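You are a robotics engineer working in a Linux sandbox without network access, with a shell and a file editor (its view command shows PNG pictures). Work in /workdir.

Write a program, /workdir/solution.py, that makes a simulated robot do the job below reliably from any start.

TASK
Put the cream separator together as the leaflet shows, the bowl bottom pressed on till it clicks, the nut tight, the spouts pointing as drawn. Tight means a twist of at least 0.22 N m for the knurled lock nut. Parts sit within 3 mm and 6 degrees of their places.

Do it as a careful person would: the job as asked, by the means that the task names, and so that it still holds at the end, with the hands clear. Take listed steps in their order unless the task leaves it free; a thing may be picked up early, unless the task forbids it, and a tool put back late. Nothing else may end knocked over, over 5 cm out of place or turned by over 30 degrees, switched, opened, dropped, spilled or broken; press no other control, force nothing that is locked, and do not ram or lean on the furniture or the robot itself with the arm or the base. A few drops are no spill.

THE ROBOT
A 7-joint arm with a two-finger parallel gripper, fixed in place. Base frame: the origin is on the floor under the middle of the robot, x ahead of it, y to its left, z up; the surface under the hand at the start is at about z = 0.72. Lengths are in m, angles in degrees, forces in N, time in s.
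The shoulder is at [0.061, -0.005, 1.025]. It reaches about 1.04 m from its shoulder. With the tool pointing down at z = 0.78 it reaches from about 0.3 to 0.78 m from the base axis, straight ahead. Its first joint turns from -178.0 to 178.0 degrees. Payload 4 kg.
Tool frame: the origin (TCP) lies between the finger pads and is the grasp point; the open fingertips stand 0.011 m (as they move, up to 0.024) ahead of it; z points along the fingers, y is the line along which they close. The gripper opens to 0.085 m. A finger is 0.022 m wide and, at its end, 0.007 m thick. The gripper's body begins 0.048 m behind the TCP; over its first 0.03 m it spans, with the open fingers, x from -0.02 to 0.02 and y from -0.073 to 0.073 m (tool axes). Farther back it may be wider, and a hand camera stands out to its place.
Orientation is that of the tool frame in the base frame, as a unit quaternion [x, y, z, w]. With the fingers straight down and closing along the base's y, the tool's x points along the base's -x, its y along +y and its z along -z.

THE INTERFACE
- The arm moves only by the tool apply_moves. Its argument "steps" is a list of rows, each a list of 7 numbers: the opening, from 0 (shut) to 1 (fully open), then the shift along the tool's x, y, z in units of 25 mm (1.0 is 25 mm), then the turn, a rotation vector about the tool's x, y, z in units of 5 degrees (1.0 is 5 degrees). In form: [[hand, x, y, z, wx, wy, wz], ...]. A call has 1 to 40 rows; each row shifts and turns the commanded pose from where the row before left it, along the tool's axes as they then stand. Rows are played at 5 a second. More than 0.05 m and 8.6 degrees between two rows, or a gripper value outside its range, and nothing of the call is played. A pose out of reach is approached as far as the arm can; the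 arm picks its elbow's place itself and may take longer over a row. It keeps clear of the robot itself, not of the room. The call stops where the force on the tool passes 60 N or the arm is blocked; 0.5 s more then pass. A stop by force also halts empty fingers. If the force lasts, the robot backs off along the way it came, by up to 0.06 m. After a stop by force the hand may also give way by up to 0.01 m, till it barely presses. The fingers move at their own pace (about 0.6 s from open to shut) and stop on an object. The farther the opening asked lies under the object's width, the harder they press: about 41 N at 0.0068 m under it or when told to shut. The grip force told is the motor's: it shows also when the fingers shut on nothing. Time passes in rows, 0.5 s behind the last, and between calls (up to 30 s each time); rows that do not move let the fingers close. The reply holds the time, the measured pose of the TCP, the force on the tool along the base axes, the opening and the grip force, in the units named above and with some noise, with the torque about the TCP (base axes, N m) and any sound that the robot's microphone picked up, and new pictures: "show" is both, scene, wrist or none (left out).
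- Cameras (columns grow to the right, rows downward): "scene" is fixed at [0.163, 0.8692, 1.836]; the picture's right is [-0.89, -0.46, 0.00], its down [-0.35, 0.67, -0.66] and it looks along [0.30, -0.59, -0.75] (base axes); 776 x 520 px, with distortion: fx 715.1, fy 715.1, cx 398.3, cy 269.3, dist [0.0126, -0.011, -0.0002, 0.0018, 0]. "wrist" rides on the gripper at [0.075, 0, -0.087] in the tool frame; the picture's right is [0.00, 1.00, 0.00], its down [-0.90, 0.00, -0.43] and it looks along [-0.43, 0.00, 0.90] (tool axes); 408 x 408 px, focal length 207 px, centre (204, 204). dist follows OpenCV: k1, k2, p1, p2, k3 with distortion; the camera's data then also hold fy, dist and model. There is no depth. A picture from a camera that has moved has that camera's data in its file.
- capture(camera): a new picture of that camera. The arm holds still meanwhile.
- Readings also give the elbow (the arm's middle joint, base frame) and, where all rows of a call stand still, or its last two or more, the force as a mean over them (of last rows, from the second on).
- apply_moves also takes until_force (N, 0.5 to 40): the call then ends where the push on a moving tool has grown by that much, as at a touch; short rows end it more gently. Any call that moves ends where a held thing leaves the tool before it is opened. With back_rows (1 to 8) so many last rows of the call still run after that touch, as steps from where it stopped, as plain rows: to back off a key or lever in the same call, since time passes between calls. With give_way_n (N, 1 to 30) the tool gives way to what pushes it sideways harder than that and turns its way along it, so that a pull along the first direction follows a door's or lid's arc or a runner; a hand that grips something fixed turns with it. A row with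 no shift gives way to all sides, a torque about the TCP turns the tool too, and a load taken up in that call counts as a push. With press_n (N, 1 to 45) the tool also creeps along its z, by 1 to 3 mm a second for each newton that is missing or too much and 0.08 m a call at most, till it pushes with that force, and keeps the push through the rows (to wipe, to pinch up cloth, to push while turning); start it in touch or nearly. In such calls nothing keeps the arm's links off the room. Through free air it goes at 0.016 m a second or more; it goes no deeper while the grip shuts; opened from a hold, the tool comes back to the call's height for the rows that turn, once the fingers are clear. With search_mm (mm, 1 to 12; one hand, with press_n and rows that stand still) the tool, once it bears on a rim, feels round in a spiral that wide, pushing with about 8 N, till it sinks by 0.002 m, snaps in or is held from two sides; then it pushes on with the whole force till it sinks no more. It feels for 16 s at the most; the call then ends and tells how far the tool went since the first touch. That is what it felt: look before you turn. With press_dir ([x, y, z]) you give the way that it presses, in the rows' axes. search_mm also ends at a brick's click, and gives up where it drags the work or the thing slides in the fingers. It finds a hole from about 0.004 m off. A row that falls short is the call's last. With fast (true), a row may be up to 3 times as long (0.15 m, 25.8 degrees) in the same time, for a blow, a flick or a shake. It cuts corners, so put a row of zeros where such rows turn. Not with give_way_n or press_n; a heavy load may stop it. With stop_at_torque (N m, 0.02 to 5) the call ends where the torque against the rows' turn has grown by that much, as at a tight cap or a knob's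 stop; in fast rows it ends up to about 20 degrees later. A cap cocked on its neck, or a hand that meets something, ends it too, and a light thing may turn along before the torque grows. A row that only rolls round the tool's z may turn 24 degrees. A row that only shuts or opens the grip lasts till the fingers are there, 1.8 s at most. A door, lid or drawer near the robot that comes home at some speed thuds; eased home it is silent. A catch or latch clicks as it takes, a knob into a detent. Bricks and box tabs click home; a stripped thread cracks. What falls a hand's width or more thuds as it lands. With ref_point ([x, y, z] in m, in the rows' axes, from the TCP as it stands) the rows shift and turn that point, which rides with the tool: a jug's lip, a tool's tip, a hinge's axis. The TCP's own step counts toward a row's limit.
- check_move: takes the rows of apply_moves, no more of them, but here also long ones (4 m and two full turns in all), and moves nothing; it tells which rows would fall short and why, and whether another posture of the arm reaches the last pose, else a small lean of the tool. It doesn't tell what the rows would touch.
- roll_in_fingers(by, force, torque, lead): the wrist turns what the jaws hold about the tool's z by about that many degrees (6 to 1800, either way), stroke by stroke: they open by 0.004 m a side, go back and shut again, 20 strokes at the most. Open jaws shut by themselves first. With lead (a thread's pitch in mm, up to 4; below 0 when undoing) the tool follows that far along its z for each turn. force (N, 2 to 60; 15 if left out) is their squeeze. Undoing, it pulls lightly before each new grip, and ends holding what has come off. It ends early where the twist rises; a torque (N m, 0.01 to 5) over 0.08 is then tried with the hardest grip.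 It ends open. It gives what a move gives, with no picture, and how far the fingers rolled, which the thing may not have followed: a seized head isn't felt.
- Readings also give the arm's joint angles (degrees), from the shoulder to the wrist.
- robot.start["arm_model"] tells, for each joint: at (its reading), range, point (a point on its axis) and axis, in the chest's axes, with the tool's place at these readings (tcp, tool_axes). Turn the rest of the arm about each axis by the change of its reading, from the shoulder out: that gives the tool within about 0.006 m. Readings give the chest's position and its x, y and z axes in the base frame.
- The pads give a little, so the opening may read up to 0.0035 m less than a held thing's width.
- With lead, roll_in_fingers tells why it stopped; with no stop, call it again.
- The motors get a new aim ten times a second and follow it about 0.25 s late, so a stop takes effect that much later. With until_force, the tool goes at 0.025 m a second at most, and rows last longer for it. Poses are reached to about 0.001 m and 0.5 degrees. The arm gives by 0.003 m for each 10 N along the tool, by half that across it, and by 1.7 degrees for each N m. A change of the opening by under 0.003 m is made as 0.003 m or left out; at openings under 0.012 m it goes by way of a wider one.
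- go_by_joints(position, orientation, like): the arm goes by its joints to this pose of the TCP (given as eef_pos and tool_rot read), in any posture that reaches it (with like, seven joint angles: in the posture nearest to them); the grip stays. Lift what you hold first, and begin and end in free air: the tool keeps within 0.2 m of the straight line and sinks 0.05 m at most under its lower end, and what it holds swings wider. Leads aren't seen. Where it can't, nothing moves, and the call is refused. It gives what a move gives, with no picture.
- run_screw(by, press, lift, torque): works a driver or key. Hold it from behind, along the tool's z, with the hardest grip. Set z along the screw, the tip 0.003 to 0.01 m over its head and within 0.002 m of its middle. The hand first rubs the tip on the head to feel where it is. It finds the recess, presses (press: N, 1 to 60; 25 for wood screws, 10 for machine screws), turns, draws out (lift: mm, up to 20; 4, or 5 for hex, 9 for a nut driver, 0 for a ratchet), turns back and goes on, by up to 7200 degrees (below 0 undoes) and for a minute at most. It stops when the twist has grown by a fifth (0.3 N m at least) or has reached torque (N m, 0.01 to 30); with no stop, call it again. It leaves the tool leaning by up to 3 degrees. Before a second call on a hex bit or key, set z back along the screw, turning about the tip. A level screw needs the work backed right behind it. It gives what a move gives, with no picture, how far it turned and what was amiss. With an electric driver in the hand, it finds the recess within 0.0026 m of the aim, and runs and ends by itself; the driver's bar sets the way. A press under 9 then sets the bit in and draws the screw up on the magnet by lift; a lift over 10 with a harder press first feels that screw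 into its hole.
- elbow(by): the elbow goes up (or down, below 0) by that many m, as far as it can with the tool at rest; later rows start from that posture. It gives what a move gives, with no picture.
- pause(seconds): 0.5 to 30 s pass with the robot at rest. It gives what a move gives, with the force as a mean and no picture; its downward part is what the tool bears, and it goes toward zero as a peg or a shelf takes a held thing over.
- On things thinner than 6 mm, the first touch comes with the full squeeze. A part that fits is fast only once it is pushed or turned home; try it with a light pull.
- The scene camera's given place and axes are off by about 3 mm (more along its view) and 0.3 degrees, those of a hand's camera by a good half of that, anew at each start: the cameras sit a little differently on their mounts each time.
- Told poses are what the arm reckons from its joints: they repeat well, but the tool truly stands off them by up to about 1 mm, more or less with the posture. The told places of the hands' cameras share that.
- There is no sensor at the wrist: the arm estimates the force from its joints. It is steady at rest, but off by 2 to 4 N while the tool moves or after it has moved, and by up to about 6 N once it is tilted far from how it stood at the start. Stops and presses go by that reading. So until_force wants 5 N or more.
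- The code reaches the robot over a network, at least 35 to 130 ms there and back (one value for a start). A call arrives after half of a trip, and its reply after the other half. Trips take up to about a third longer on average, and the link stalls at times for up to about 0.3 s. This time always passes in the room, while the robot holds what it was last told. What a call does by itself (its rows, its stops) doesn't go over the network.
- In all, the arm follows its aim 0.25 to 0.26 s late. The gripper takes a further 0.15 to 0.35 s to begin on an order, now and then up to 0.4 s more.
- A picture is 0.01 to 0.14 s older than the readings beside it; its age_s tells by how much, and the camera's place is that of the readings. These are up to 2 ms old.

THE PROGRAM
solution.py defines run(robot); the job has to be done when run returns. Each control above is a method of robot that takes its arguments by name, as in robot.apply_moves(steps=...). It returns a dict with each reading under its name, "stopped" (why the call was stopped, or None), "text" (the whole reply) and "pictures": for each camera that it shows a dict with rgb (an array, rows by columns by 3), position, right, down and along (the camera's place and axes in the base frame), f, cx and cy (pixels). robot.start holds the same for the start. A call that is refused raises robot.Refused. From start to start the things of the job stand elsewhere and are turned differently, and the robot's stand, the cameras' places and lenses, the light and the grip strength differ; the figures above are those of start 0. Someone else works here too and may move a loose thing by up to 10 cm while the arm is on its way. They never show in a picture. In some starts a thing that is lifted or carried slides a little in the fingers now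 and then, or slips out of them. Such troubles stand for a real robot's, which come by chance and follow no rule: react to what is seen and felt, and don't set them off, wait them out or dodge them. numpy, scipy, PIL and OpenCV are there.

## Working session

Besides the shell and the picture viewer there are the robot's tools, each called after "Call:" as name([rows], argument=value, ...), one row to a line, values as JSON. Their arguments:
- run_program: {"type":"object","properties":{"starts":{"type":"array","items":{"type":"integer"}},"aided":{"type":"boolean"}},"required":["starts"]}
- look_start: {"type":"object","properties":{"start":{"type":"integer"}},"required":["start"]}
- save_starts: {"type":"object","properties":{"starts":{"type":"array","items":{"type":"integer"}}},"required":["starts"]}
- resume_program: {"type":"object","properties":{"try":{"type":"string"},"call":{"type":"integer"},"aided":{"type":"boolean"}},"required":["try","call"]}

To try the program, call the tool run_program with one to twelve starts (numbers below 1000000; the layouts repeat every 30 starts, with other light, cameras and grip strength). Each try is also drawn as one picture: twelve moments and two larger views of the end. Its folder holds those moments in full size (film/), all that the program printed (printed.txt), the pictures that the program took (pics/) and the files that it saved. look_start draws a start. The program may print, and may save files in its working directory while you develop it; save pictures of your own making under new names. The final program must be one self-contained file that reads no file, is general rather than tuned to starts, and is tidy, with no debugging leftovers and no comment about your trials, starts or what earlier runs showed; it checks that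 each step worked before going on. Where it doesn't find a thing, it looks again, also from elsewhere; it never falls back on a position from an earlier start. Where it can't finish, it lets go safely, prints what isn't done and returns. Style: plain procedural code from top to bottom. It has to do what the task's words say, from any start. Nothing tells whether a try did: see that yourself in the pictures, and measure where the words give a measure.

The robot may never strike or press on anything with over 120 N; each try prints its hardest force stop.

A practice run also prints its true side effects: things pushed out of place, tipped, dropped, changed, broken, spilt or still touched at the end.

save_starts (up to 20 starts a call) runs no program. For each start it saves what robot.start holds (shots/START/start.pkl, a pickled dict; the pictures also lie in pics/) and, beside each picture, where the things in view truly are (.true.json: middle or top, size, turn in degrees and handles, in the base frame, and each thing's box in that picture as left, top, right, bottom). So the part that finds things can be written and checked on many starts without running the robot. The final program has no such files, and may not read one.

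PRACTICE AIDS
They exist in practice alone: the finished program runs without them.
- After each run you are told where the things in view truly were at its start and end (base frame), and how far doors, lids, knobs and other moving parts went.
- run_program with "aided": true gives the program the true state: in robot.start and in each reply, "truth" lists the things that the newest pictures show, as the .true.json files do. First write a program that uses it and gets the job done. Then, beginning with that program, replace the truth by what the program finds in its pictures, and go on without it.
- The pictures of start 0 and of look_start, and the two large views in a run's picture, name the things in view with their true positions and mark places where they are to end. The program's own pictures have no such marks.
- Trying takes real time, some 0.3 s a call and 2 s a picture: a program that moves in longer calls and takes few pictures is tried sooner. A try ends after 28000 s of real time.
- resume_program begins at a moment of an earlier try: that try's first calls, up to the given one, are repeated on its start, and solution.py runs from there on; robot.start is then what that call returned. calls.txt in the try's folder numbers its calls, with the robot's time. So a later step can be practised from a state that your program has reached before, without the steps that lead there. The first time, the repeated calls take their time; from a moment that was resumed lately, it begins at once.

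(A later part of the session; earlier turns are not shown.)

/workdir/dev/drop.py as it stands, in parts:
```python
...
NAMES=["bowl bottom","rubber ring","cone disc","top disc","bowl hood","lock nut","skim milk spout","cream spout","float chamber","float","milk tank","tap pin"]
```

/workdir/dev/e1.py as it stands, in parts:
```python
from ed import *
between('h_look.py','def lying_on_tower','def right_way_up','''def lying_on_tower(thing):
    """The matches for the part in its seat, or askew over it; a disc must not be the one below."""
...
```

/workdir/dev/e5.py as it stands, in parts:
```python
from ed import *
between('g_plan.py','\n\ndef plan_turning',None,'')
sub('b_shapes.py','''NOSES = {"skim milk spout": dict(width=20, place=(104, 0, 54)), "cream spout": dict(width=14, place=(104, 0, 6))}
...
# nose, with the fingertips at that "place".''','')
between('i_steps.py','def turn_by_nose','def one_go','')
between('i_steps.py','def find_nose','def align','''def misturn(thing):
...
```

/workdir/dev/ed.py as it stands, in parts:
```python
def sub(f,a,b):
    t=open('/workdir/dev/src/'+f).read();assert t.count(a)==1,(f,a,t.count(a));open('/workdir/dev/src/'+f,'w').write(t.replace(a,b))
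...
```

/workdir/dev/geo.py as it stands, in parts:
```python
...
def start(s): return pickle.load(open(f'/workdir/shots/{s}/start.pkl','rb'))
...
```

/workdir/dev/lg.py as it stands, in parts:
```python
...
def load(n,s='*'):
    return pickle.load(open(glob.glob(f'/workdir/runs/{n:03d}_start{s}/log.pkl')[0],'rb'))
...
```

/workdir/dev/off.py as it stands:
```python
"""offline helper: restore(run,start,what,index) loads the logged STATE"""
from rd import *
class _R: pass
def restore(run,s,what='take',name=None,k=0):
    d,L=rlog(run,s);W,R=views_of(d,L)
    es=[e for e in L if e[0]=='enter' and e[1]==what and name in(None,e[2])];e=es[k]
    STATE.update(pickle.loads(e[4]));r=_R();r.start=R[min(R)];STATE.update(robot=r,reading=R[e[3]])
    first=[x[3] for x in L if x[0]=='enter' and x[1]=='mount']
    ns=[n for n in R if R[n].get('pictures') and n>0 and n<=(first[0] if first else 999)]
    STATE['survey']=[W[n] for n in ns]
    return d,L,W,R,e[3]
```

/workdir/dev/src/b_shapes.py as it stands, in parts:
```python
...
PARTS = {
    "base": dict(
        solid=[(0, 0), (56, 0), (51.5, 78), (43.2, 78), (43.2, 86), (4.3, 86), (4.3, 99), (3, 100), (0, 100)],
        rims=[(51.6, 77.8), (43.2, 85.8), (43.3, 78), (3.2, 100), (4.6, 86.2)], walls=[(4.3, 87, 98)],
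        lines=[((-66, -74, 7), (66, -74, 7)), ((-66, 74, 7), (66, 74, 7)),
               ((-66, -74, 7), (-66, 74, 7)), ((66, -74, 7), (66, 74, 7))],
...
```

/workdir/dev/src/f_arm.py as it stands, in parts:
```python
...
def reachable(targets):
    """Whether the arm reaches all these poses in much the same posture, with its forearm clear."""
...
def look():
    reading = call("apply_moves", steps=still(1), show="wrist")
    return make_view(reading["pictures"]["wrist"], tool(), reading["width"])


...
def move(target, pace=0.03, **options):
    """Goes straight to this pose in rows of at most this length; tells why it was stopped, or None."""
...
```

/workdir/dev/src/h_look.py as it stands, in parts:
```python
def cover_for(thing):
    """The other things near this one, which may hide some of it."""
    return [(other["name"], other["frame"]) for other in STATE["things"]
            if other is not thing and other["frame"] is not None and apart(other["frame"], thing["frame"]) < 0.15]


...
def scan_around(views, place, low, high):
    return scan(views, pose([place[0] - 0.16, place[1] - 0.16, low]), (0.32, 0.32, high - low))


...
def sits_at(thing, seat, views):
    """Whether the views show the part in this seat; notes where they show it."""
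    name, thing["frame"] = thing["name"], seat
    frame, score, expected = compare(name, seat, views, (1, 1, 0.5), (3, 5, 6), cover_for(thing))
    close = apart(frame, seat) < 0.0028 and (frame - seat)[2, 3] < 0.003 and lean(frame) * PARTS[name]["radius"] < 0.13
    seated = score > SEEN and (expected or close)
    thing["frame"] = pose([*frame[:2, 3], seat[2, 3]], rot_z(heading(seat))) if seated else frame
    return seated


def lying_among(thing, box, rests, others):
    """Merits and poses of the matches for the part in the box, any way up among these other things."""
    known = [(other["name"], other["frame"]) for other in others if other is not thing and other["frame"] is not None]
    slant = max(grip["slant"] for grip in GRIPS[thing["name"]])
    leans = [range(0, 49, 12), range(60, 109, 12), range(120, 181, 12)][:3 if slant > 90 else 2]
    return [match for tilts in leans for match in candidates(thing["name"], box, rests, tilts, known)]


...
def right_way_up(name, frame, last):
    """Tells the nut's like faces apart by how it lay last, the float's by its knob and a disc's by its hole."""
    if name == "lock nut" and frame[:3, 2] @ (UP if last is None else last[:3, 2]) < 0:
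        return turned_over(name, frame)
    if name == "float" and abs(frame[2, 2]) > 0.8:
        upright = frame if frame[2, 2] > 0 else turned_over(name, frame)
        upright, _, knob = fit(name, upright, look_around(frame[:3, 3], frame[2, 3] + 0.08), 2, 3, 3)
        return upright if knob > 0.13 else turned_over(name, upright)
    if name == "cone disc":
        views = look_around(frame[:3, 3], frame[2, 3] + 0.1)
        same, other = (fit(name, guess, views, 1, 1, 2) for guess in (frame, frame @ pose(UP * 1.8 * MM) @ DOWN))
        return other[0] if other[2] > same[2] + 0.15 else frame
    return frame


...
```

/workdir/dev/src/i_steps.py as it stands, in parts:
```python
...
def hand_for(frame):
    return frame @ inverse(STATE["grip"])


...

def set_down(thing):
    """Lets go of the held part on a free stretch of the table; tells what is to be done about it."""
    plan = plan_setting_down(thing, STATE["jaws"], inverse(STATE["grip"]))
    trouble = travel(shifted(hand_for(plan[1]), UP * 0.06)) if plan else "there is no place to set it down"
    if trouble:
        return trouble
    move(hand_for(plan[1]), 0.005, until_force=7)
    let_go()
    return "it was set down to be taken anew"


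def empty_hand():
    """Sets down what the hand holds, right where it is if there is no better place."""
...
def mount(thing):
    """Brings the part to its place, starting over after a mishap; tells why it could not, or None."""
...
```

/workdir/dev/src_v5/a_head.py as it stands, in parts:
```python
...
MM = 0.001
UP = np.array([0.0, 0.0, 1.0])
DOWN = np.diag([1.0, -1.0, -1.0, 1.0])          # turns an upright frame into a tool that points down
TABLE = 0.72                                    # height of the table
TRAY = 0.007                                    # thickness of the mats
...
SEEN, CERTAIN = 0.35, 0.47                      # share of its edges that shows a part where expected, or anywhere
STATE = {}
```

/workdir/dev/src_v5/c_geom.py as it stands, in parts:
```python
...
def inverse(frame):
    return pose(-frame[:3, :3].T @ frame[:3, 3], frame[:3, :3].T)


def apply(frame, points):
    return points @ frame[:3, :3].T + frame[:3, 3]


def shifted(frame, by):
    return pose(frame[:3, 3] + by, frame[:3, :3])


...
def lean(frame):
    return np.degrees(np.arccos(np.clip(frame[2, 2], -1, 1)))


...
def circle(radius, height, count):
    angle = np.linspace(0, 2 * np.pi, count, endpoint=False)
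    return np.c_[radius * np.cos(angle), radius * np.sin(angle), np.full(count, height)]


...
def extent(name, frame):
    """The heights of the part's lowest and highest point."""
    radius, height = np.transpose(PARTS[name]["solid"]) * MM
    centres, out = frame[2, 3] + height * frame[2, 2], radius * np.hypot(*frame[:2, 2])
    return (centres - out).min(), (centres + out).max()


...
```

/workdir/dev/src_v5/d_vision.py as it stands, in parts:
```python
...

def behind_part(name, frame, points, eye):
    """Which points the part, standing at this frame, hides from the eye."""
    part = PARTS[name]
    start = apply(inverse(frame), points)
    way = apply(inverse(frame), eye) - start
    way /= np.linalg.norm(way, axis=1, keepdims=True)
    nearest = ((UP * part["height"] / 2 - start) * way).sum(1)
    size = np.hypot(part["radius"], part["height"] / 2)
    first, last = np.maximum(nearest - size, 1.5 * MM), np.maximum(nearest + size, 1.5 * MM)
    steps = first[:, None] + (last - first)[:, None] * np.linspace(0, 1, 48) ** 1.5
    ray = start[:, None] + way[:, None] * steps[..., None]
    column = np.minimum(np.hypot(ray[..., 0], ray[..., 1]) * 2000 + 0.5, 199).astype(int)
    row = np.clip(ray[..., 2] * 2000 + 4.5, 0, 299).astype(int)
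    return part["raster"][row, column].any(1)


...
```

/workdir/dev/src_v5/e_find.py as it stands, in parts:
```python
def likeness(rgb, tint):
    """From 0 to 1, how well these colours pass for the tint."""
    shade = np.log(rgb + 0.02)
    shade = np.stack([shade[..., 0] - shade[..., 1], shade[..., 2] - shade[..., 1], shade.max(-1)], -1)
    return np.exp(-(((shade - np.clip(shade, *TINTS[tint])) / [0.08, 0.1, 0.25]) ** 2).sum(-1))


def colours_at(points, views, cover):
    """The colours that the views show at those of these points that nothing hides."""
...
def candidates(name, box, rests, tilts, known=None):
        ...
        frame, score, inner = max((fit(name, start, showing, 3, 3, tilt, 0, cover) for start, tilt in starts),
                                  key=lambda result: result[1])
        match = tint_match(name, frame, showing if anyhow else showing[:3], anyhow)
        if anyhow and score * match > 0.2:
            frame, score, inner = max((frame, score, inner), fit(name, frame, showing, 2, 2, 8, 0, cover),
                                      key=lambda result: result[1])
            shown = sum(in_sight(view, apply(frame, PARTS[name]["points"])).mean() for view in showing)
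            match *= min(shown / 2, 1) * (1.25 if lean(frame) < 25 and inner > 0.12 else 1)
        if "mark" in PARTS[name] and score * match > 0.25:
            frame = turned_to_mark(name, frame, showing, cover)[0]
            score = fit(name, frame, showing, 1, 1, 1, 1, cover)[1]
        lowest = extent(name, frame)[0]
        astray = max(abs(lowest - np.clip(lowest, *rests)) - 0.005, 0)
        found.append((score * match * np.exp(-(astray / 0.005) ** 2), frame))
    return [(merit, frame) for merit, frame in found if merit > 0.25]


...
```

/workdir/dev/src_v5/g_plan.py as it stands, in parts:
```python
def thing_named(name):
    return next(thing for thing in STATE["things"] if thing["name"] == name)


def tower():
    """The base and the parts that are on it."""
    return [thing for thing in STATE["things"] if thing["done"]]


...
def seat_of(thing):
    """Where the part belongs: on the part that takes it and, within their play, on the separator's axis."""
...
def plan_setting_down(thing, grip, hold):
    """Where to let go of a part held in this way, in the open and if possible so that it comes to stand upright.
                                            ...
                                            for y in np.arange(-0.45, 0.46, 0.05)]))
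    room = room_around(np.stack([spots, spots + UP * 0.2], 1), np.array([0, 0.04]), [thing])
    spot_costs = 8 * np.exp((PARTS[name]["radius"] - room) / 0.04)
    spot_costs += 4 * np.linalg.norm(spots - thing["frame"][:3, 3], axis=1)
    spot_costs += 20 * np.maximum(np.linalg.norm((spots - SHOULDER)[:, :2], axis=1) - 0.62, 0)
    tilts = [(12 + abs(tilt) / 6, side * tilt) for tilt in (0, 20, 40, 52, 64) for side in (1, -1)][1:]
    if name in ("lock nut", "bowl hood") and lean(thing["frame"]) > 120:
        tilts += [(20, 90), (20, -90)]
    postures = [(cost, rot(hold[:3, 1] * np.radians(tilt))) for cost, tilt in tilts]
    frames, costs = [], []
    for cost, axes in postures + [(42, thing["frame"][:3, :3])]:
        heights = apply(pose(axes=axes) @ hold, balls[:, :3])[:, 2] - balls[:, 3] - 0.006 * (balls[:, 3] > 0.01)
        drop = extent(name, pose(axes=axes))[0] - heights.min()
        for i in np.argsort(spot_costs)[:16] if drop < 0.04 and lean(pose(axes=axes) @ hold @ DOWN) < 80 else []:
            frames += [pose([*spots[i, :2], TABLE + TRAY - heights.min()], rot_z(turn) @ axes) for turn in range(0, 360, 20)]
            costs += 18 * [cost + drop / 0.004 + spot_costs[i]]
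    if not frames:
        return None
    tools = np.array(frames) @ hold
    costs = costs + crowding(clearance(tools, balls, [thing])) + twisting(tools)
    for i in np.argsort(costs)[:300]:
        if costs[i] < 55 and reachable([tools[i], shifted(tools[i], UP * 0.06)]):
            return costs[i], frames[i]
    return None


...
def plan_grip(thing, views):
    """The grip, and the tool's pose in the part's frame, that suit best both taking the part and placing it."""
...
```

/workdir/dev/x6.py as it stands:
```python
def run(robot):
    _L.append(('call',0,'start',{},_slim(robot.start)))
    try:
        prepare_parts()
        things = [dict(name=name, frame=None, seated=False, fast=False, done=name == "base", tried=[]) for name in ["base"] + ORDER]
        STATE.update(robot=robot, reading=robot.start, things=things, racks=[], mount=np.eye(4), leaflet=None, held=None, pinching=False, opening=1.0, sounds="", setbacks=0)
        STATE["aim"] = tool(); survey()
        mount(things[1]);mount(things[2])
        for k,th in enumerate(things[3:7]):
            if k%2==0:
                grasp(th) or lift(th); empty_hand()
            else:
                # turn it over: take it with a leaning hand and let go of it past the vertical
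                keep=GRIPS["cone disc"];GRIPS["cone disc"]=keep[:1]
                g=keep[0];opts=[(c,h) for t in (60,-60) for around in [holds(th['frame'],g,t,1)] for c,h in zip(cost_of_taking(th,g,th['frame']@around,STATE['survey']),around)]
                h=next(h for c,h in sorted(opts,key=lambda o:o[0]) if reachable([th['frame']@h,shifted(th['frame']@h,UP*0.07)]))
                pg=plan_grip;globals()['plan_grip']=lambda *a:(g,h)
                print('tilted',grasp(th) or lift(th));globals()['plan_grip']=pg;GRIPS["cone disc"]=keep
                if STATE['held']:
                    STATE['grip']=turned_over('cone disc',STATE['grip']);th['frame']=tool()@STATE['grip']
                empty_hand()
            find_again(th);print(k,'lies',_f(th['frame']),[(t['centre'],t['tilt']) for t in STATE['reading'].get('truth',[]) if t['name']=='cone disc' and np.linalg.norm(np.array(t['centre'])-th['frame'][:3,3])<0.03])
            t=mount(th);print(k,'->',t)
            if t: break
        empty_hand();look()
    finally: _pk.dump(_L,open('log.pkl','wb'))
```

```bash
cd /workdir/dev; python3 - <<'P'
from ed import *
sub('h_look.py','''    seated = score > SEEN and (expected or close)
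''','''    seated = score > SEEN and (expected or close)
    if name == "rubber ring":
        colours = colours_at(apply(seat, circle(28, 2, 36) * MM), views, cover_for(thing))
        seated = seated and likeness(colours, "rubber").sum() > 0.3 * len(colours)
''')
sub('d_vision.py','''def behind_part(name, frame, points, eye):''','''def inside(name, points):
    """Which of these points, given in the part's frame, lie in its body."""
    column = np.minimum(np.hypot(points[..., 0], points[..., 1]) * 2000 + 0.5, 199).astype(int)
    row = np.clip(points[..., 2] * 2000 + 4.5, 0, 299).astype(int)
    return PARTS[name]["raster"][row, column]


def behind_part(name, frame, points, eye):''')
sub('d_vision.py','''    ray = start[:, None] + way[:, None] * steps[..., None]
    column = np.minimum(np.hypot(ray[..., 0], ray[..., 1]) * 2000 + 0.5, 199).astype(int)
    row = np.clip(ray[..., 2] * 2000 + 4.5, 0, 299).astype(int)
    return part["raster"][row, column].any(1)''','''    return inside(name, start[:, None] + way[:, None] * steps[..., None]).any(1)''')
sub('e_find.py','''        lowest = extent(name, frame)[0]
''','''        if any(inside(other, apply(inverse(at) @ frame, PARTS[name]["points"])).mean() > 0.2 for other, at in cover):
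            continue
        lowest = extent(name, frame)[0]
''')
sub('g_plan.py','''    postures = [(cost''','''    if name == "cone disc":
        tilts += [(23, 70), (23, -70), (25, 76), (25, -76)]
    postures = [(cost''')
sub('g_plan.py','[(42, thing["frame"][:3, :3])]','[(52, thing["frame"][:3, :3])]')
sub('g_plan.py','''        if costs[i] < 55 and reachable([tools[i], shifted(tools[i], UP * 0.06)]):''','''        if costs[i] < 65 and reachable([tools[i], shifted(tools[i], UP * 0.06)]):''')
sub('i_steps.py','''    move(hand_for(plan[1]), 0.005, until_force=7)
''','''    move(shifted(hand_for(plan[1]), -UP * TRAY), 0.005, until_force=7)
''')
P
cat > t42.py <<'E'
from off import *
import time
d,L,W,R,n=restore(35,1,'find_again','rubber ring',0)
ring=thing_named('rubber ring');last=ring['frame'];ring['frame']=None
for ns in ((70,72,74,76),(87,89,91,93),(104,106,108,110)):
    box=scan_around([W[k] for k in ns],thing_named('base')['frame'][:3,3],TABLE,TABLE+0.14)
    print([(round(float(m),2),fmt(f)) for m,f in sorted(lying_among(ring,box,(TABLE,TABLE+0.033),STATE['things']),key=lambda c:-c[0])[:4]])
for ns in ((113,115,117,119),(62,64,66,68)): print(sits_at(ring,seat_of(ring),[W[k] for k in ns]))
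for s,k in ((3,3),(5,2),(5,5)):
    d,L,W,R,n=restore(35,s,'grasp','cone disc',k);th=things=STATE['things'][len(tower())];t=time.time()
    g,h=plan_grip(th,STATE['survey']);p=plan_setting_down(th,g,h)
    print(fmt(th['frame']),g['depth'],round(lean(h@DOWN)),p[0],fmt(p[1]),extent('cone disc',p[1])[0],time.time()-t)
E
./build.sh; python3 t42.py
```

```text
Traceback (most recent call last):
  File "/workdir/dev/t42.py", line 3, in <module>
    d,L,W,R,n=restore(35,1,'find_again','rubber ring',0)
              ~~~~~~~^^^^^^^^^^^^^^^^^^^^^^^^^^^^^^^^^^^
  File "/workdir/dev/off.py", line 7, in restore
    STATE.update(pickle.loads(e[4]));r=_R();r.start=R[min(R)];STATE.update(robot=r,reading=R[e[3]])
                                                                                           ~^^^^^^
KeyError: 59
```

```bash
cd /workdir/dev; sed -n '/^def views_of/,/^def /p' rd.py | head -20; sed -i 's/reading=R\[e\[3\]\])/reading=[x[4] for x in L if x[0]=="call" and x[1]<=e[3]][-1])/' off.py; python3 t42.py
```

```text
def views_of(d,L):
    fs=sorted(glob.glob(d+'/pics/*_wrist.png'));cs=[e for e in L if e[0]=='call' and e[4].get('pictures') and 'wrist' in e[4]['pictures'] and 'refused' not in (e[4]['stopped'] or '')]
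    class Lazy(dict):
        def __missing__(s,n):
            i=[e[1] for e in cs].index(n);r=cs[i][4];s[n]=make_view(dict(r['pictures']['wrist'],rgb=np.array(Image.open(fs[i]).convert('RGB'))),tl(r),r['width']);s[n]['n']=n;return s[n]
    return Lazy(),{e[1]:e[4] for e in cs}
def foot(t):
[(0.46, '(610.3,-80.0,777.3) l79.3 h0.9'), (0.38, '(686.2,9.0,752.1) l71.9 h-6.9'), (0.37, '(568.1,-37.8,753.4) l83.0 h-1.0'), (0.35, '(694.5,-56.9,753.1) l91.7 h0.3')]
[(0.41, '(695.5,-31.0,751.1) l95.2 h0.3'), (0.4, '(607.6,31.8,748.2) l110.0 h-0.4'), (0.4, '(570.4,-32.1,768.6) l70.9 h-0.2'), (0.39, '(695.8,-37.8,747.6) l95.0 h0.0')]
[(0.39, '(570.7,-34.6,767.7) l73.3 h2.3'), (0.38, '(639.9,36.1,749.5) l99.4 h5.7'), (0.37, '(649.0,-82.1,771.5) l85.3 h-1.7'), (0.37, '(613.9,36.1,750.8) l99.4 h-6.6')]
False
False
(393.6,169.5,732.5) l179.4 h149.1 8 150 28.968293737919 (380.5,166.0,752.2) l76.0 h0.0 0.7279769123367129 1.7723698616027832
(507.5,308.9,739.1) l0.5 h-180.0 8 0 16.91674017743991 (429.6,-134.6,732.1) l0.0 h100.0 0.7321421262209737 0.7832546234130859
(428.8,-134.2,732.2) l179.3 h22.9 8 150 28.59072974849927 (429.6,-134.6,752.2) l76.0 h60.0 0.7279076932955307 2.0566837787628174
```

```bash
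cd /workdir/dev; python3 - <<'P'
from ed import *
sub('e_find.py','''        if "mark" in PARTS[name] and score * match > 0.25:''','''        if anyhow and name == "rubber ring":
            within = colours_at(apply(frame, circle(20, 2, 24) * MM), showing, [])
            match *= 1 - likeness(within, "red").sum() / (2 * len(within) + 1)
        if "mark" in PARTS[name] and score * match > 0.25:''')
t=open('x6.py').read()
t=t.replace("mount(things[1]);mount(things[2])","print(mount(things[1]));print(mount(things[2]))").replace("things[3:7]","things[3:6]").replace("if k%2==0:","if False:")
t=t.replace("        empty_hand();look()","        empty_hand();look()")
open('x6.py','w').write(t)
t=open('drop.py').read()
open('drop2.py','w').write(t+'\nCOUNT=1;NAMES=["rubber ring"]\n')
P
./build.sh; python3 t42.py | head -3; ./build.sh hook.py drop2.py x6.py
```

```text
[(0.33, '(694.5,-56.9,753.1) l91.7 h0.3'), (0.32, '(703.5,-33.9,745.7) l96.9 h-1.1'), (0.31, '(568.1,-37.8,753.4) l83.0 h-1.0'), (0.31, '(610.3,-80.0,777.3) l79.3 h0.9')]
[(0.34, '(695.5,-31.0,751.1) l95.2 h0.3'), (0.34, '(570.4,-32.1,768.6) l70.9 h-0.2'), (0.32, '(695.8,-37.8,747.6) l95.0 h0.0'), (0.3, '(695.7,-4.0,749.0) l95.3 h0.1')]
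[(0.34, '(570.7,-34.6,767.7) l73.3 h2.3'), (0.31, '(696.7,-43.6,755.3) l97.4 h0.0'), (0.3, '(550.4,-113.3,747.2) l80.1 h1.1'), (0.29, '(673.7,-155.7,746.4) l58.8 h5.2')]
```

Call:
run_program(starts=[1,7,8,9,10,12], aided=true)

```text
start 1: the program ran to its end; ended at 1460 s after 741 calls; force stops 0; side effects: none; picture: runs/036_start1/film.png
truly, at the start (base frame, m): separator base middle [0.63, -0.035, 0.77], turned -90.0 degrees; rubber ring middle [0.471, 0.233, 0.737], turned -91.0 degrees; cone disc middle [0.473, 0.314, 0.743], turned -91.0 degrees; cone disc middle [0.551, 0.151, 0.743], turned -91.0 degrees; cone disc middle [0.552, 0.232, 0.743], turned -91.0 degrees; cone disc middle [0.554, 0.313, 0.743], turned -91.0 degrees; cone disc middle [0.633, 0.15, 0.743], turned -91.0 degrees; cone disc middle [0.634, 0.231, 0.743], turned -91.0 degrees; top disc middle [0.519, 0.04, 0.731], turned 82.0 degrees; bowl hood middle [0.714, 0.149, 0.75], turned -91.0 degrees; skim milk spout middle [0.514, -0.271, 0.765], turned -78.0 degrees; cream spout middle [0.516, -0.427, 0.741], turned -168.0 degrees; float chamber middle [0.684, -0.235, 0.744], turned -78.0 degrees; float middle [0.764, 0.391, 0.734], turned 84.0 degrees; milk tank middle [0.754, -0.477, 0.767], turned 123.0 degrees; tap pin middle [0.514, 0.385, 0.776], turned -91.0 degrees
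truly, at the end (base frame, m): separator base middle [0.63, -0.035, 0.77], turned -90.0 degrees; rubber ring middle [0.63, -0.034, 0.818], turned -52.0 degrees; cone disc middle [0.473, 0.314, 0.743], turned -91.0 degrees; cone disc middle [0.551, 0.151, 0.743], turned -91.0 degrees; cone disc middle [0.631, -0.035, 0.832], turned 132.0 degrees; cone disc middle [0.554, 0.313, 0.743], turned -91.0 degrees; cone disc middle [0.63, -0.034, 0.829], turned 111.0 degrees; top disc middle [0.519, 0.04, 0.731], turned 82.0 degrees; bowl hood middle [0.714, 0.149, 0.75], turned -91.0 degrees; skim milk spout middle [0.514, -0.271, 0.765], turned -78.0 degrees; cream spout middle [0.516, -0.427, 0.741], turned -168.0 degrees; float chamber middle [0.684, -0.235, 0.744], turned -78.0 degrees; float middle [0.764, 0.391, 0.734], turned 84.0 degrees; milk tank middle [0.754, -0.477, 0.767], turned 123.0 degrees; tap pin middle [0.514, 0.385, 0.776], turned -91.0 degrees; bowl bottom middle [0.63, -0.035, 0.842], turned 147.0 degrees
drops: / rubber ring
None
rubber ring: the held thing left the tool (practice)
None
tilted None
0 lies (501.0,-127.2,732.3)l179.4h-139 [([0.501, -0.126, 0.725], 180)]
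cone disc: it was set down to be taken anew
cone disc: it was set down to be taken anew
cone disc: it was set down to be taken anew
cone disc: it was set down to be taken anew
cone disc: it is not in the hand
0 -> None
tilted None
1 lies (491.7,-135.1,732.5)l179.2h-162 []
cone disc: it was set down to be taken anew
cone disc: it was set down to be taken anew
cone disc: it is not in the hand
cone disc: it is not in the hand
1 -> None
tilted None
2 lies (499.4,-129.0,732.3)l179.5h-134 [([0.499, -0.128, 0.725], 180)]
cone disc: it was set down to be taken anew
cone disc: it was set down to be taken anew
2 -> None

start 7: the program ran to its end; ended at 1379 s after 674 calls; force stops 0; side effects: none; picture: runs/036_start7/film.png
truly, at the start (base frame, m): separator base middle [0.58, 0.115, 0.77], turned -90.0 degrees; rubber ring middle [0.428, 0.378, 0.737], turned -90.0 degrees; cone disc middle [0.428, 0.459, 0.743], turned -90.0 degrees; cone disc middle [0.509, 0.297, 0.743], turned -90.0 degrees; cone disc middle [0.509, 0.378, 0.743], turned -90.0 degrees; cone disc middle [0.509, 0.459, 0.743], turned -90.0 degrees; cone disc middle [0.591, 0.297, 0.743], turned -90.0 degrees; cone disc middle [0.591, 0.378, 0.743], turned -90.0 degrees; top disc middle [0.451, 0.608, 0.731], turned 40.0 degrees; bowl hood middle [0.654, 0.544, 0.75], turned -88.0 degrees; skim milk spout middle [0.465, -0.108, 0.765], turned -85.0 degrees; cream spout middle [0.422, -0.291, 0.741], turned -8.0 degrees; float chamber middle [0.764, 0.084, 0.737], turned 96.0 degrees; float middle [0.709, 0.419, 0.735], turned 0.0 degrees; milk tank middle [0.673, -0.314, 0.768], turned -165.0 degrees; tap pin middle [0.468, 0.53, 0.776], turned -90.0 degrees
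truly, at the end (base frame, m): separator base middle [0.58, 0.115, 0.77], turned -90.0 degrees; rubber ring middle [0.58, 0.115, 0.818], turned -72.0 degrees; cone disc middle [0.581, 0.115, 0.829], turned -129.0 degrees; cone disc middle [0.51, 0.296, 0.743], turned -89.0 degrees; cone disc middle [0.581, 0.115, 0.832], turned 79.0 degrees; cone disc middle [0.509, 0.459, 0.743], turned -90.0 degrees; cone disc middle [0.58, 0.115, 0.825], turned 101.0 degrees; cone disc middle [0.591, 0.378, 0.743], turned -90.0 degrees; top disc middle [0.451, 0.608, 0.731], turned 40.0 degrees; bowl hood middle [0.654, 0.544, 0.75], turned -88.0 degrees; skim milk spout middle [0.468, -0.107, 0.765], turned -86.0 degrees; cream spout middle [0.423, -0.289, 0.741], turned -8.0 degrees; float chamber middle [0.764, 0.084, 0.737], turned 96.0 degrees; float middle [0.709, 0.419, 0.735], turned 0.0 degrees; milk tank middle [0.674, -0.315, 0.768], turned -166.0 degrees; tap pin middle [0.468, 0.53, 0.776], turned -90.0 degrees
drops: / rubber ring
None
rubber ring: the held thing left the tool (practice)
None
tilted None
0 lies (679.9,-33.5,739.0)l179.4h33 [([0.68, -0.034, 0.732], 180)]
cone disc: it was set down to be taken anew
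cone disc: the fingers met something
cone disc: it was set down to be taken anew
cone disc: it was set down to be taken anew
0 -> None
tilted None
1 lies (677.7,-69.8,739.2)l179.1h16 [([0.677, -0.07, 0.732], 180)]
cone disc: it was set down to be taken anew
cone disc: it was set down to be taken anew
1 -> None
tilted None
2 lies (429.8,43.8,731.9)l179.4h33 [([0.43, 0.043, 0.725], 180)]
cone disc: it was set down to be taken anew
cone disc: it was set down to be taken anew
cone disc: it was set down to be taken anew
cone disc: it is not in the hand
2 -> None

start 8: the program ran to its end; ended at 1343 s after 726 calls; force stops 0; side effects: none; picture: runs/036_start8/film.png
truly, at the start (base frame, m): separator base middle [0.53, 0.065, 0.77], turned -90.0 degrees; rubber ring middle [0.383, 0.331, 0.737], turned -88.0 degrees; cone disc middle [0.38, 0.412, 0.743], turned -88.0 degrees; cone disc middle [0.467, 0.254, 0.743], turned -88.0 degrees; cone disc middle [0.464, 0.335, 0.743], turned -88.0 degrees; cone disc middle [0.461, 0.416, 0.743], turned -88.0 degrees; cone disc middle [0.549, 0.257, 0.743], turned -88.0 degrees; cone disc middle [0.546, 0.338, 0.743], turned -88.0 degrees; top disc middle [0.66, 0.453, 0.738], turned -130.0 degrees; bowl hood middle [0.37, 0.05, 0.743], turned 22.0 degrees; skim milk spout middle [0.445, -0.121, 0.765], turned -89.0 degrees; cream spout middle [0.418, -0.274, 0.741], turned -179.0 degrees; float chamber middle [0.618, -0.117, 0.744], turned -89.0 degrees; float middle [0.495, 0.519, 0.735], turned 89.0 degrees; milk tank middle [0.628, -0.311, 0.768], turned -171.0 degrees; tap pin middle [0.417, 0.485, 0.776], turned -88.0 degrees
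truly, at the end (base frame, m): separator base middle [0.53, 0.065, 0.77], turned -90.0 degrees; rubber ring middle [0.529, 0.064, 0.818], turned -100.0 degrees; cone disc middle [0.38, 0.412, 0.743], turned -88.0 degrees; cone disc middle [0.468, 0.253, 0.743], turned -86.0 degrees; cone disc middle [0.53, 0.065, 0.825], turned -67.0 degrees; cone disc middle [0.53, 0.064, 0.832], turned -23.0 degrees; cone disc middle [0.549, 0.257, 0.743], turned -88.0 degrees; cone disc middle [0.529, 0.065, 0.829], turned -150.0 degrees; top disc middle [0.66, 0.453, 0.738], turned -130.0 degrees; bowl hood middle [0.37, 0.05, 0.743], turned 22.0 degrees; skim milk spout middle [0.445, -0.121, 0.765], turned -89.0 degrees; cream spout middle [0.418, -0.274, 0.741], turned -179.0 degrees; float chamber middle [0.618, -0.117, 0.744], turned -89.0 degrees; float middle [0.495, 0.519, 0.735], turned 89.0 degrees; milk tank middle [0.628, -0.311, 0.768], turned -171.0 degrees; tap pin middle [0.417, 0.485, 0.776], turned -88.0 degrees
drops: / rubber ring
None
rubber ring: the held thing left the tool (practice)
None
tilted None
0 lies (393.5,154.6,732.4)l178.6h16 [([0.394, 0.154, 0.725], 180)]
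cone disc: it was set down to be taken anew
cone disc: it was set down to be taken anew
cone disc: it was set down to be taken anew
cone disc: it was set down to be taken anew
0 -> None
tilted None
1 lies (396.5,165.0,732.3)l178.7h24 []
cone disc: it was set down to be taken anew
cone disc: it was set down to be taken anew
cone disc: it is not in the hand
cone disc: it is not in the hand
cone disc: it is not in the hand
1 -> None
tilted None
2 lies (398.1,164.6,732.4)l179.0h37 [([0.399, 0.164, 0.725], 180)]
cone disc: it was set down to be taken anew
cone disc: it was set down to be taken anew
2 -> None

start 9: the program ran to its end; ended at 1909 s after 924 calls; force stops 0; side effects: none; picture: runs/036_start9/film.png
truly, at the start (base frame, m): separator base middle [0.58, 0.115, 0.77], turned -90.0 degrees; rubber ring middle [0.428, 0.378, 0.737], turned -90.0 degrees; cone disc middle [0.428, 0.459, 0.743], turned -90.0 degrees; cone disc middle [0.509, 0.297, 0.743], turned -90.0 degrees; cone disc middle [0.509, 0.378, 0.743], turned -90.0 degrees; cone disc middle [0.509, 0.459, 0.743], turned -90.0 degrees; cone disc middle [0.591, 0.297, 0.743], turned -90.0 degrees; cone disc middle [0.591, 0.378, 0.743], turned -90.0 degrees; top disc middle [0.702, 0.524, 0.738], turned 55.0 degrees; bowl hood middle [0.672, 0.297, 0.75], turned -90.0 degrees; skim milk spout middle [0.493, -0.083, 0.765], turned -95.0 degrees; cream spout middle [0.424, -0.258, 0.741], turned 51.0 degrees; float chamber middle [0.666, -0.098, 0.744], turned -95.0 degrees; float middle [0.497, 0.617, 0.728], turned -95.0 degrees; milk tank middle [0.675, -0.351, 0.766], turned -60.0 degrees; tap pin middle [0.468, 0.53, 0.776], turned -90.0 degrees
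truly, at the end (base frame, m): separator base middle [0.58, 0.115, 0.77], turned -90.0 degrees; rubber ring middle [0.58, 0.115, 0.818], turned 106.0 degrees; cone disc middle [0.579, 0.115, 0.832], turned 142.0 degrees; cone disc middle [0.509, 0.298, 0.743], turned -91.0 degrees; cone disc middle [0.581, 0.115, 0.825], turned 49.0 degrees; cone disc middle [0.509, 0.459, 0.743], turned -90.0 degrees; cone disc middle [0.591, 0.297, 0.743], turned -90.0 degrees; cone disc middle [0.579, 0.115, 0.829], turned 116.0 degrees; top disc middle [0.702, 0.524, 0.738], turned 55.0 degrees; bowl hood middle [0.672, 0.297, 0.75], turned -90.0 degrees; skim milk spout middle [0.493, -0.083, 0.765], turned -95.0 degrees; cream spout middle [0.424, -0.258, 0.741], turned 51.0 degrees; float chamber middle [0.666, -0.098, 0.744], turned -95.0 degrees; float middle [0.497, 0.617, 0.728], turned -95.0 degrees; milk tank middle [0.675, -0.351, 0.766], turned -60.0 degrees; tap pin middle [0.468, 0.53, 0.776], turned -90.0 degrees
drops: / rubber ring
None
rubber ring: the held thing left the tool (practice)
None
tilted None
0 lies (452.8,221.4,732.3)l178.6h-8 []
cone disc: it was set down to be taken anew
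cone disc: the held thing left the tool; the commanded pose is now the measured one
cone disc: it was set down to be taken anew
cone disc: it was set down to be taken anew
cone disc: it was set down to be taken anew
cone disc: it was set down to be taken anew
0 -> None
tilted None
1 lies (451.1,210.6,732.3)l179.0h19 [([0.451, 0.21, 0.725], 180)]
cone disc: it was set down to be taken anew
cone disc: it was set down to be taken anew
cone disc: it was set down to be taken anew
cone disc: it was set down to be taken anew
cone disc: it was set down to be taken anew
1 -> None
tilted None
2 lies (453.5,217.0,732.7)l179.4h-0 []
cone disc: it was set down to be taken anew
cone disc: the held thing left the tool; the commanded pose is now the measured one
cone disc: it was set down to be taken anew
cone disc: it was set down to be taken anew
cone disc: it is not in the hand
2 -> None

start 10: the program ran to its end; ended at 1077 s after 505 calls; force stops 0; side effects: none; picture: runs/036_start10/film.png
truly, at the start (base frame, m): separator base middle [0.63, -0.035, 0.77], turned -90.0 degrees; rubber ring middle [0.476, 0.23, 0.737], turned -82.0 degrees; cone disc middle [0.465, 0.31, 0.743], turned -82.0 degrees; cone disc middle [0.568, 0.161, 0.743], turned -82.0 degrees; cone disc middle [0.556, 0.241, 0.743], turned -82.0 degrees; cone disc middle [0.545, 0.322, 0.743], turned -82.0 degrees; cone disc middle [0.649, 0.173, 0.743], turned -82.0 degrees; cone disc middle [0.638, 0.253, 0.743], turned -82.0 degrees; top disc middle [0.425, 0.19, 0.735], turned 144.0 degrees; bowl hood middle [0.729, 0.184, 0.75], turned -82.0 degrees; skim milk spout middle [0.452, -0.145, 0.758], turned -10.0 degrees; cream spout middle [0.551, -0.518, 0.738], turned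 -20.0 degrees; float chamber middle [0.874, -0.125, 0.737], turned -167.0 degrees; float middle [0.605, 0.43, 0.735], turned 123.0 degrees; milk tank middle [0.746, -0.428, 0.768], turned -176.0 degrees; tap pin middle [0.495, 0.386, 0.776], turned -82.0 degrees
truly, at the end (base frame, m): separator base middle [0.63, -0.035, 0.77], turned -90.0 degrees; rubber ring middle [0.631, -0.035, 0.818], turned -140.0 degrees; cone disc middle [0.63, -0.034, 0.829], turned 111.0 degrees; cone disc middle [0.63, -0.035, 0.832], turned -131.0 degrees; cone disc middle [0.557, 0.241, 0.743], turned -82.0 degrees; cone disc middle [0.545, 0.322, 0.743], turned -82.0 degrees; cone disc middle [0.63, -0.034, 0.825], turned -131.0 degrees; cone disc middle [0.638, 0.253, 0.743], turned -82.0 degrees; top disc middle [0.425, 0.19, 0.735], turned 144.0 degrees; bowl hood middle [0.729, 0.184, 0.75], turned -82.0 degrees; skim milk spout middle [0.452, -0.145, 0.758], turned -10.0 degrees; cream spout middle [0.551, -0.518, 0.738], turned -20.0 degrees; float chamber middle [0.874, -0.125, 0.737], turned -167.0 degrees; float middle [0.605, 0.43, 0.735], turned 123.0 degrees; milk tank middle [0.746, -0.428, 0.768], turned -176.0 degrees; tap pin middle [0.495, 0.386, 0.776], turned -82.0 degrees
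drops: / rubber ring
None
rubber ring: the held thing left the tool (practice)
None
tilted None
0 lies (650.4,172.6,738.2)l0.3h0 [([0.65, 0.172, 0.743], 0)]
0 -> None
tilted None
1 lies (491.7,69.1,732.0)l178.5h25 []
cone disc: it was set down to be taken anew
cone disc: it was set down to be taken anew
cone disc: it was set down to be taken anew
cone disc: it was set down to be taken anew
cone disc: it was set down to be taken anew
cone disc: it was set down to be taken anew
1 -> None
tilted None
2 lies (569.7,162.1,738.3)l0.6h0 [([0.57, 0.162, 0.743], 0)]
2 -> None

start 12: the program ran to its end; ended at 1151 s after 565 calls; force stops 0; side effects: none; picture: runs/036_start12/film.png
truly, at the start (base frame, m): separator base middle [0.68, 0.015, 0.77], turned -90.0 degrees; rubber ring middle [0.528, 0.278, 0.737], turned -90.0 degrees; cone disc middle [0.528, 0.359, 0.743], turned -90.0 degrees; cone disc middle [0.609, 0.197, 0.743], turned -90.0 degrees; cone disc middle [0.609, 0.278, 0.743], turned -90.0 degrees; cone disc middle [0.609, 0.359, 0.743], turned -90.0 degrees; cone disc middle [0.691, 0.197, 0.743], turned -90.0 degrees; cone disc middle [0.691, 0.278, 0.743], turned -90.0 degrees; top disc middle [0.599, 0.51, 0.731], turned 38.0 degrees; bowl hood middle [0.516, -0.035, 0.743], turned 33.0 degrees; skim milk spout middle [0.582, -0.185, 0.765], turned -93.0 degrees; cream spout middle [0.5, -0.381, 0.741], turned 9.0 degrees; float chamber middle [0.755, -0.194, 0.744], turned -93.0 degrees; float middle [0.782, 0.421, 0.735], turned 81.0 degrees; milk tank middle [0.725, -0.424, 0.768], turned -113.0 degrees; tap pin middle [0.568, 0.43, 0.776], turned -90.0 degrees
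truly, at the end (base frame, m): separator base middle [0.68, 0.015, 0.77], turned -90.0 degrees; rubber ring middle [0.684, 0.019, 0.82], turned -64.0 degrees; cone disc middle [0.529, 0.358, 0.743], turned -90.0 degrees; cone disc middle [0.61, 0.196, 0.743], turned -90.0 degrees; cone disc middle [0.61, 0.277, 0.743], turned -90.0 degrees; cone disc middle [0.61, 0.358, 0.743], turned -90.0 degrees; cone disc middle [0.511, 0.12, 0.725], turned 49.0 degrees; cone disc middle [0.692, 0.278, 0.743], turned -90.0 degrees; top disc middle [0.599, 0.51, 0.731], turned 38.0 degrees; bowl hood middle [0.516, -0.035, 0.743], turned 33.0 degrees; skim milk spout middle [0.582, -0.185, 0.765], turned -93.0 degrees; cream spout middle [0.5, -0.381, 0.741], turned 9.0 degrees; float chamber middle [0.755, -0.194, 0.744], turned -93.0 degrees; float middle [0.783, 0.421, 0.735], turned 81.0 degrees; milk tank middle [0.725, -0.424, 0.768], turned -113.0 degrees; tap pin middle [0.568, 0.429, 0.776], turned -90.0 degrees
drops: / rubber ring
None
rubber ring: the held thing left the tool (practice)
rubber ring: it does not sit right
None
tilted None
0 lies (519.4,113.5,732.1)l179.3h-53 [([0.52, 0.113, 0.725], 180)]
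cone disc: it was set down to be taken anew
cone disc: it was set down to be taken anew
cone disc: it is not where it was
cone disc: it was set down to be taken anew
cone disc: it is not in the hand
cone disc: it is not in the hand
cone disc: it is not in the hand
cone disc: there is no way to grip it
cone disc: there is no way to grip it
cone disc: there is no way to grip it
cone disc: there is no way to grip it
cone disc: there is no way to grip it
cone disc: there is no way to grip it
cone disc: there is no way to grip it
cone disc: there is no way to grip it
cone disc: there is no way to grip it
0 -> there is no way to grip it
```

```bash
cd /workdir/dev; cat > ev.py <<'E'
"""ev.py RUN START name a b : events and true poses of one part between two calls"""
from rd import *
run,s,name,a,b=sys.argv[1:6];a=int(a);b=int(b)
L=pickle.load(open(f'/workdir/runs/{int(run):03d}_start{s}/log.pkl','rb'));n=0;last=None
for e in L:
    if e[0]=='call': n=e[1]
    if not a<=n<=b: continue
    if e[0]=='say' and name in e[1] and e[1].split()[0] not in('lift','grasp','set_down') and not e[1].split(' cpu')[0].endswith('[]'): print(n,e[1].split(' cpu')[0].replace(name,'')[:120])
    if e[0]=='call' and e[4].get('pictures'):
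        t=[(t['centre'],t['tilt']) for t in e[4].get('truth',[]) if t['name']==name and not(t['centre'][2]==0.743 and t['tilt']==0)]
        if t and t!=last: print(n,'      true',*t);last=t
E
python3 ev.py 36 12 "rubber ring" 55 170;  python3 ev.py 36 12 "cone disc" 370 470
```

```text
56       true ([0.527, 0.277, 0.807], 1)
59 dropped  -> (602.9,182.1,892.9)l0.2h157
61 put  -> the held thing left the tool (practice)
66       true ([0.576, 0.209, 0.74], 22)
72 candidates  -> [(0.9, '(575.9,208.9,737.9)l24.5h-0')]
72 candidates  -> [(0.31, '(744.1,61.0,751.9)l99.6h2'), (0.28, '(615.6,65.1,751.1)l99.0h-1')]
72 find_again  -> True
72 plan_grip  -> w6 d4.5 (7.3,28.4,20.8)l15.0h0
75 plan_grip  -> w6 d4.5 (6.5,28.4,21.0)l15.0h0
83       true ([0.567, 0.214, 0.809], 22)
86       true ([0.666, -0.01, 0.918], 1)
88       true ([0.681, 0.022, 0.902], 3)
92 put  -> None
105       true ([0.684, 0.023, 0.82], 12)
105 sits_at  -> False
113 sits_at  -> False
113 check  -> it does not sit right
113 centre  -> it does not sit right
123 sits_at  -> False
123 candidates  -> [(0.75, '(683.4,22.8,818.1)l10.9h0'), (0.28, '(645.4,12.5,881.5)l10.7h0')]
123 candidates  -> [(0.28, '(723.6,15.5,884.3)l78.0h-5'), (0.26, '(696.9,20.5,840.3)l63.6h0')]
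123 find_again  -> True
136       true ([0.684, 0.019, 0.82], 5)
136 sits_at  -> False
144 sits_at  -> True
144 check  -> None
144 centre  -> None
144 mount  -> None
376       true ([0.511, 0.125, 0.729], 9)
376 put  -> it is not in the hand
387 candidates  -> [(0.71, '(510.3,126.4,724.6)l11.0h-0'), (0.33, '(425.0,258.2,741.1)l54.8h-0'), (0.31, '(374.5,165.3,747.7
387 candidates  -> [(0.34, '(462.3,-3.3,777.6)l69.1h0'), (0.33, '(608.3,21.6,759.0)l82.9h-1'), (0.32, '(496.8,-34.3,740.6)l7
387 candidates  -> [(0.43, '(510.2,126.0,727.0)l168.3h-80'), (0.3, '(620.2,14.9,773.0)l116.6h15'), (0.27, '(431.8,148.7,743.
395 find_again  -> True
395 plan_grip  -> w50 d1.5 (1.3,1.6,20.4)l0.0h50
398 plan_grip  -> w50 d1.5 (1.0,1.8,20.4)l0.0h-120
407       true ([0.511, 0.12, 0.725], 0)
407 put  -> it is not in the hand
418 candidates  -> [(0.77, '(510.6,120.7,720.7)l1.8h0'), (0.31, '(374.9,165.1,747.4)l47.3h0'), (0.26, '(368.0,198.6,762.2)l5
418 candidates  -> [(0.4, '(615.5,16.0,748.0)l93.2h4'), (0.35, '(449.7,1.4,743.4)l69.4h-0'), (0.32, '(495.4,-16.5,743.6)l108
418 candidates  -> [(0.33, '(510.8,120.7,722.9)l177.1h35'), (0.27, '(372.7,199.8,777.8)l125.0h5'), (0.26, '(431.8,148.4,741.
426 find_again  -> True
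426 plan_grip  -> None
426 put  -> there is no way to grip it
427 make_room  -> None
435 candidates  -> [(0.76, '(510.6,120.6,720.6)l2.0h0'), (0.3, '(372.6,168.4,738.4)l50.4h2'), (0.29, '(435.0,258.6,753.2)l54
435 candidates  -> [(0.35, '(449.3,21.9,742.6)l69.3h0'), (0.34, '(496.9,-34.7,740.9)l79.1h3'), (0.31, '(462.5,0.6,777.5)l68.
435 candidates  -> [(0.32, '(510.8,120.6,722.8)l177.1h-77'), (0.29, '(495.2,-35.9,751.2)l113.9h27'), (0.28, '(494.8,-23.2,75
443 find_again  -> True
443 plan_grip  -> None
443 put  -> there is no way to grip it
444 make_room  -> None
452 candidates  -> [(0.75, '(510.6,120.7,720.4)l1.3h0'), (0.34, '(374.9,165.4,746.9)l47.4h1'), (0.26, '(368.5,198.5,763.9)l5
452 candidates  -> [(0.34, '(449.5,20.7,743.0)l69.3h0'), (0.34, '(449.9,32.7,744.3)l69.5h0'), (0.34, '(448.7,3.5,741.1)l69.2
452 candidates  -> [(0.3, '(510.8,120.7,722.7)l176.7h29'), (0.3, '(372.0,159.9,743.0)l129.5h-9'), (0.28, '(431.9,148.4,742.2
460 find_again  -> True
460 plan_grip  -> None
460 put  -> there is no way to grip it
461 make_room  -> None
469 candidates  -> [(0.76, '(510.7,120.7,720.8)l1.5h0'), (0.31, '(370.8,159.7,733.3)l48.6h-0'), (0.27, '(434.6,258.7,752.3)l
469 candidates  -> [(0.39, '(615.8,15.9,754.3)l93.2h2'), (0.37, '(449.4,26.8,742.6)l69.2h0'), (0.36, '(450.3,4.9,744.4)l69.4
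469 candidates  -> [(0.34, '(510.9,120.7,723.0)l177.7h58'), (0.28, '(371.4,168.4,738.8)l130.1h10'), (0.27, '(494.6,-35.6,749
```

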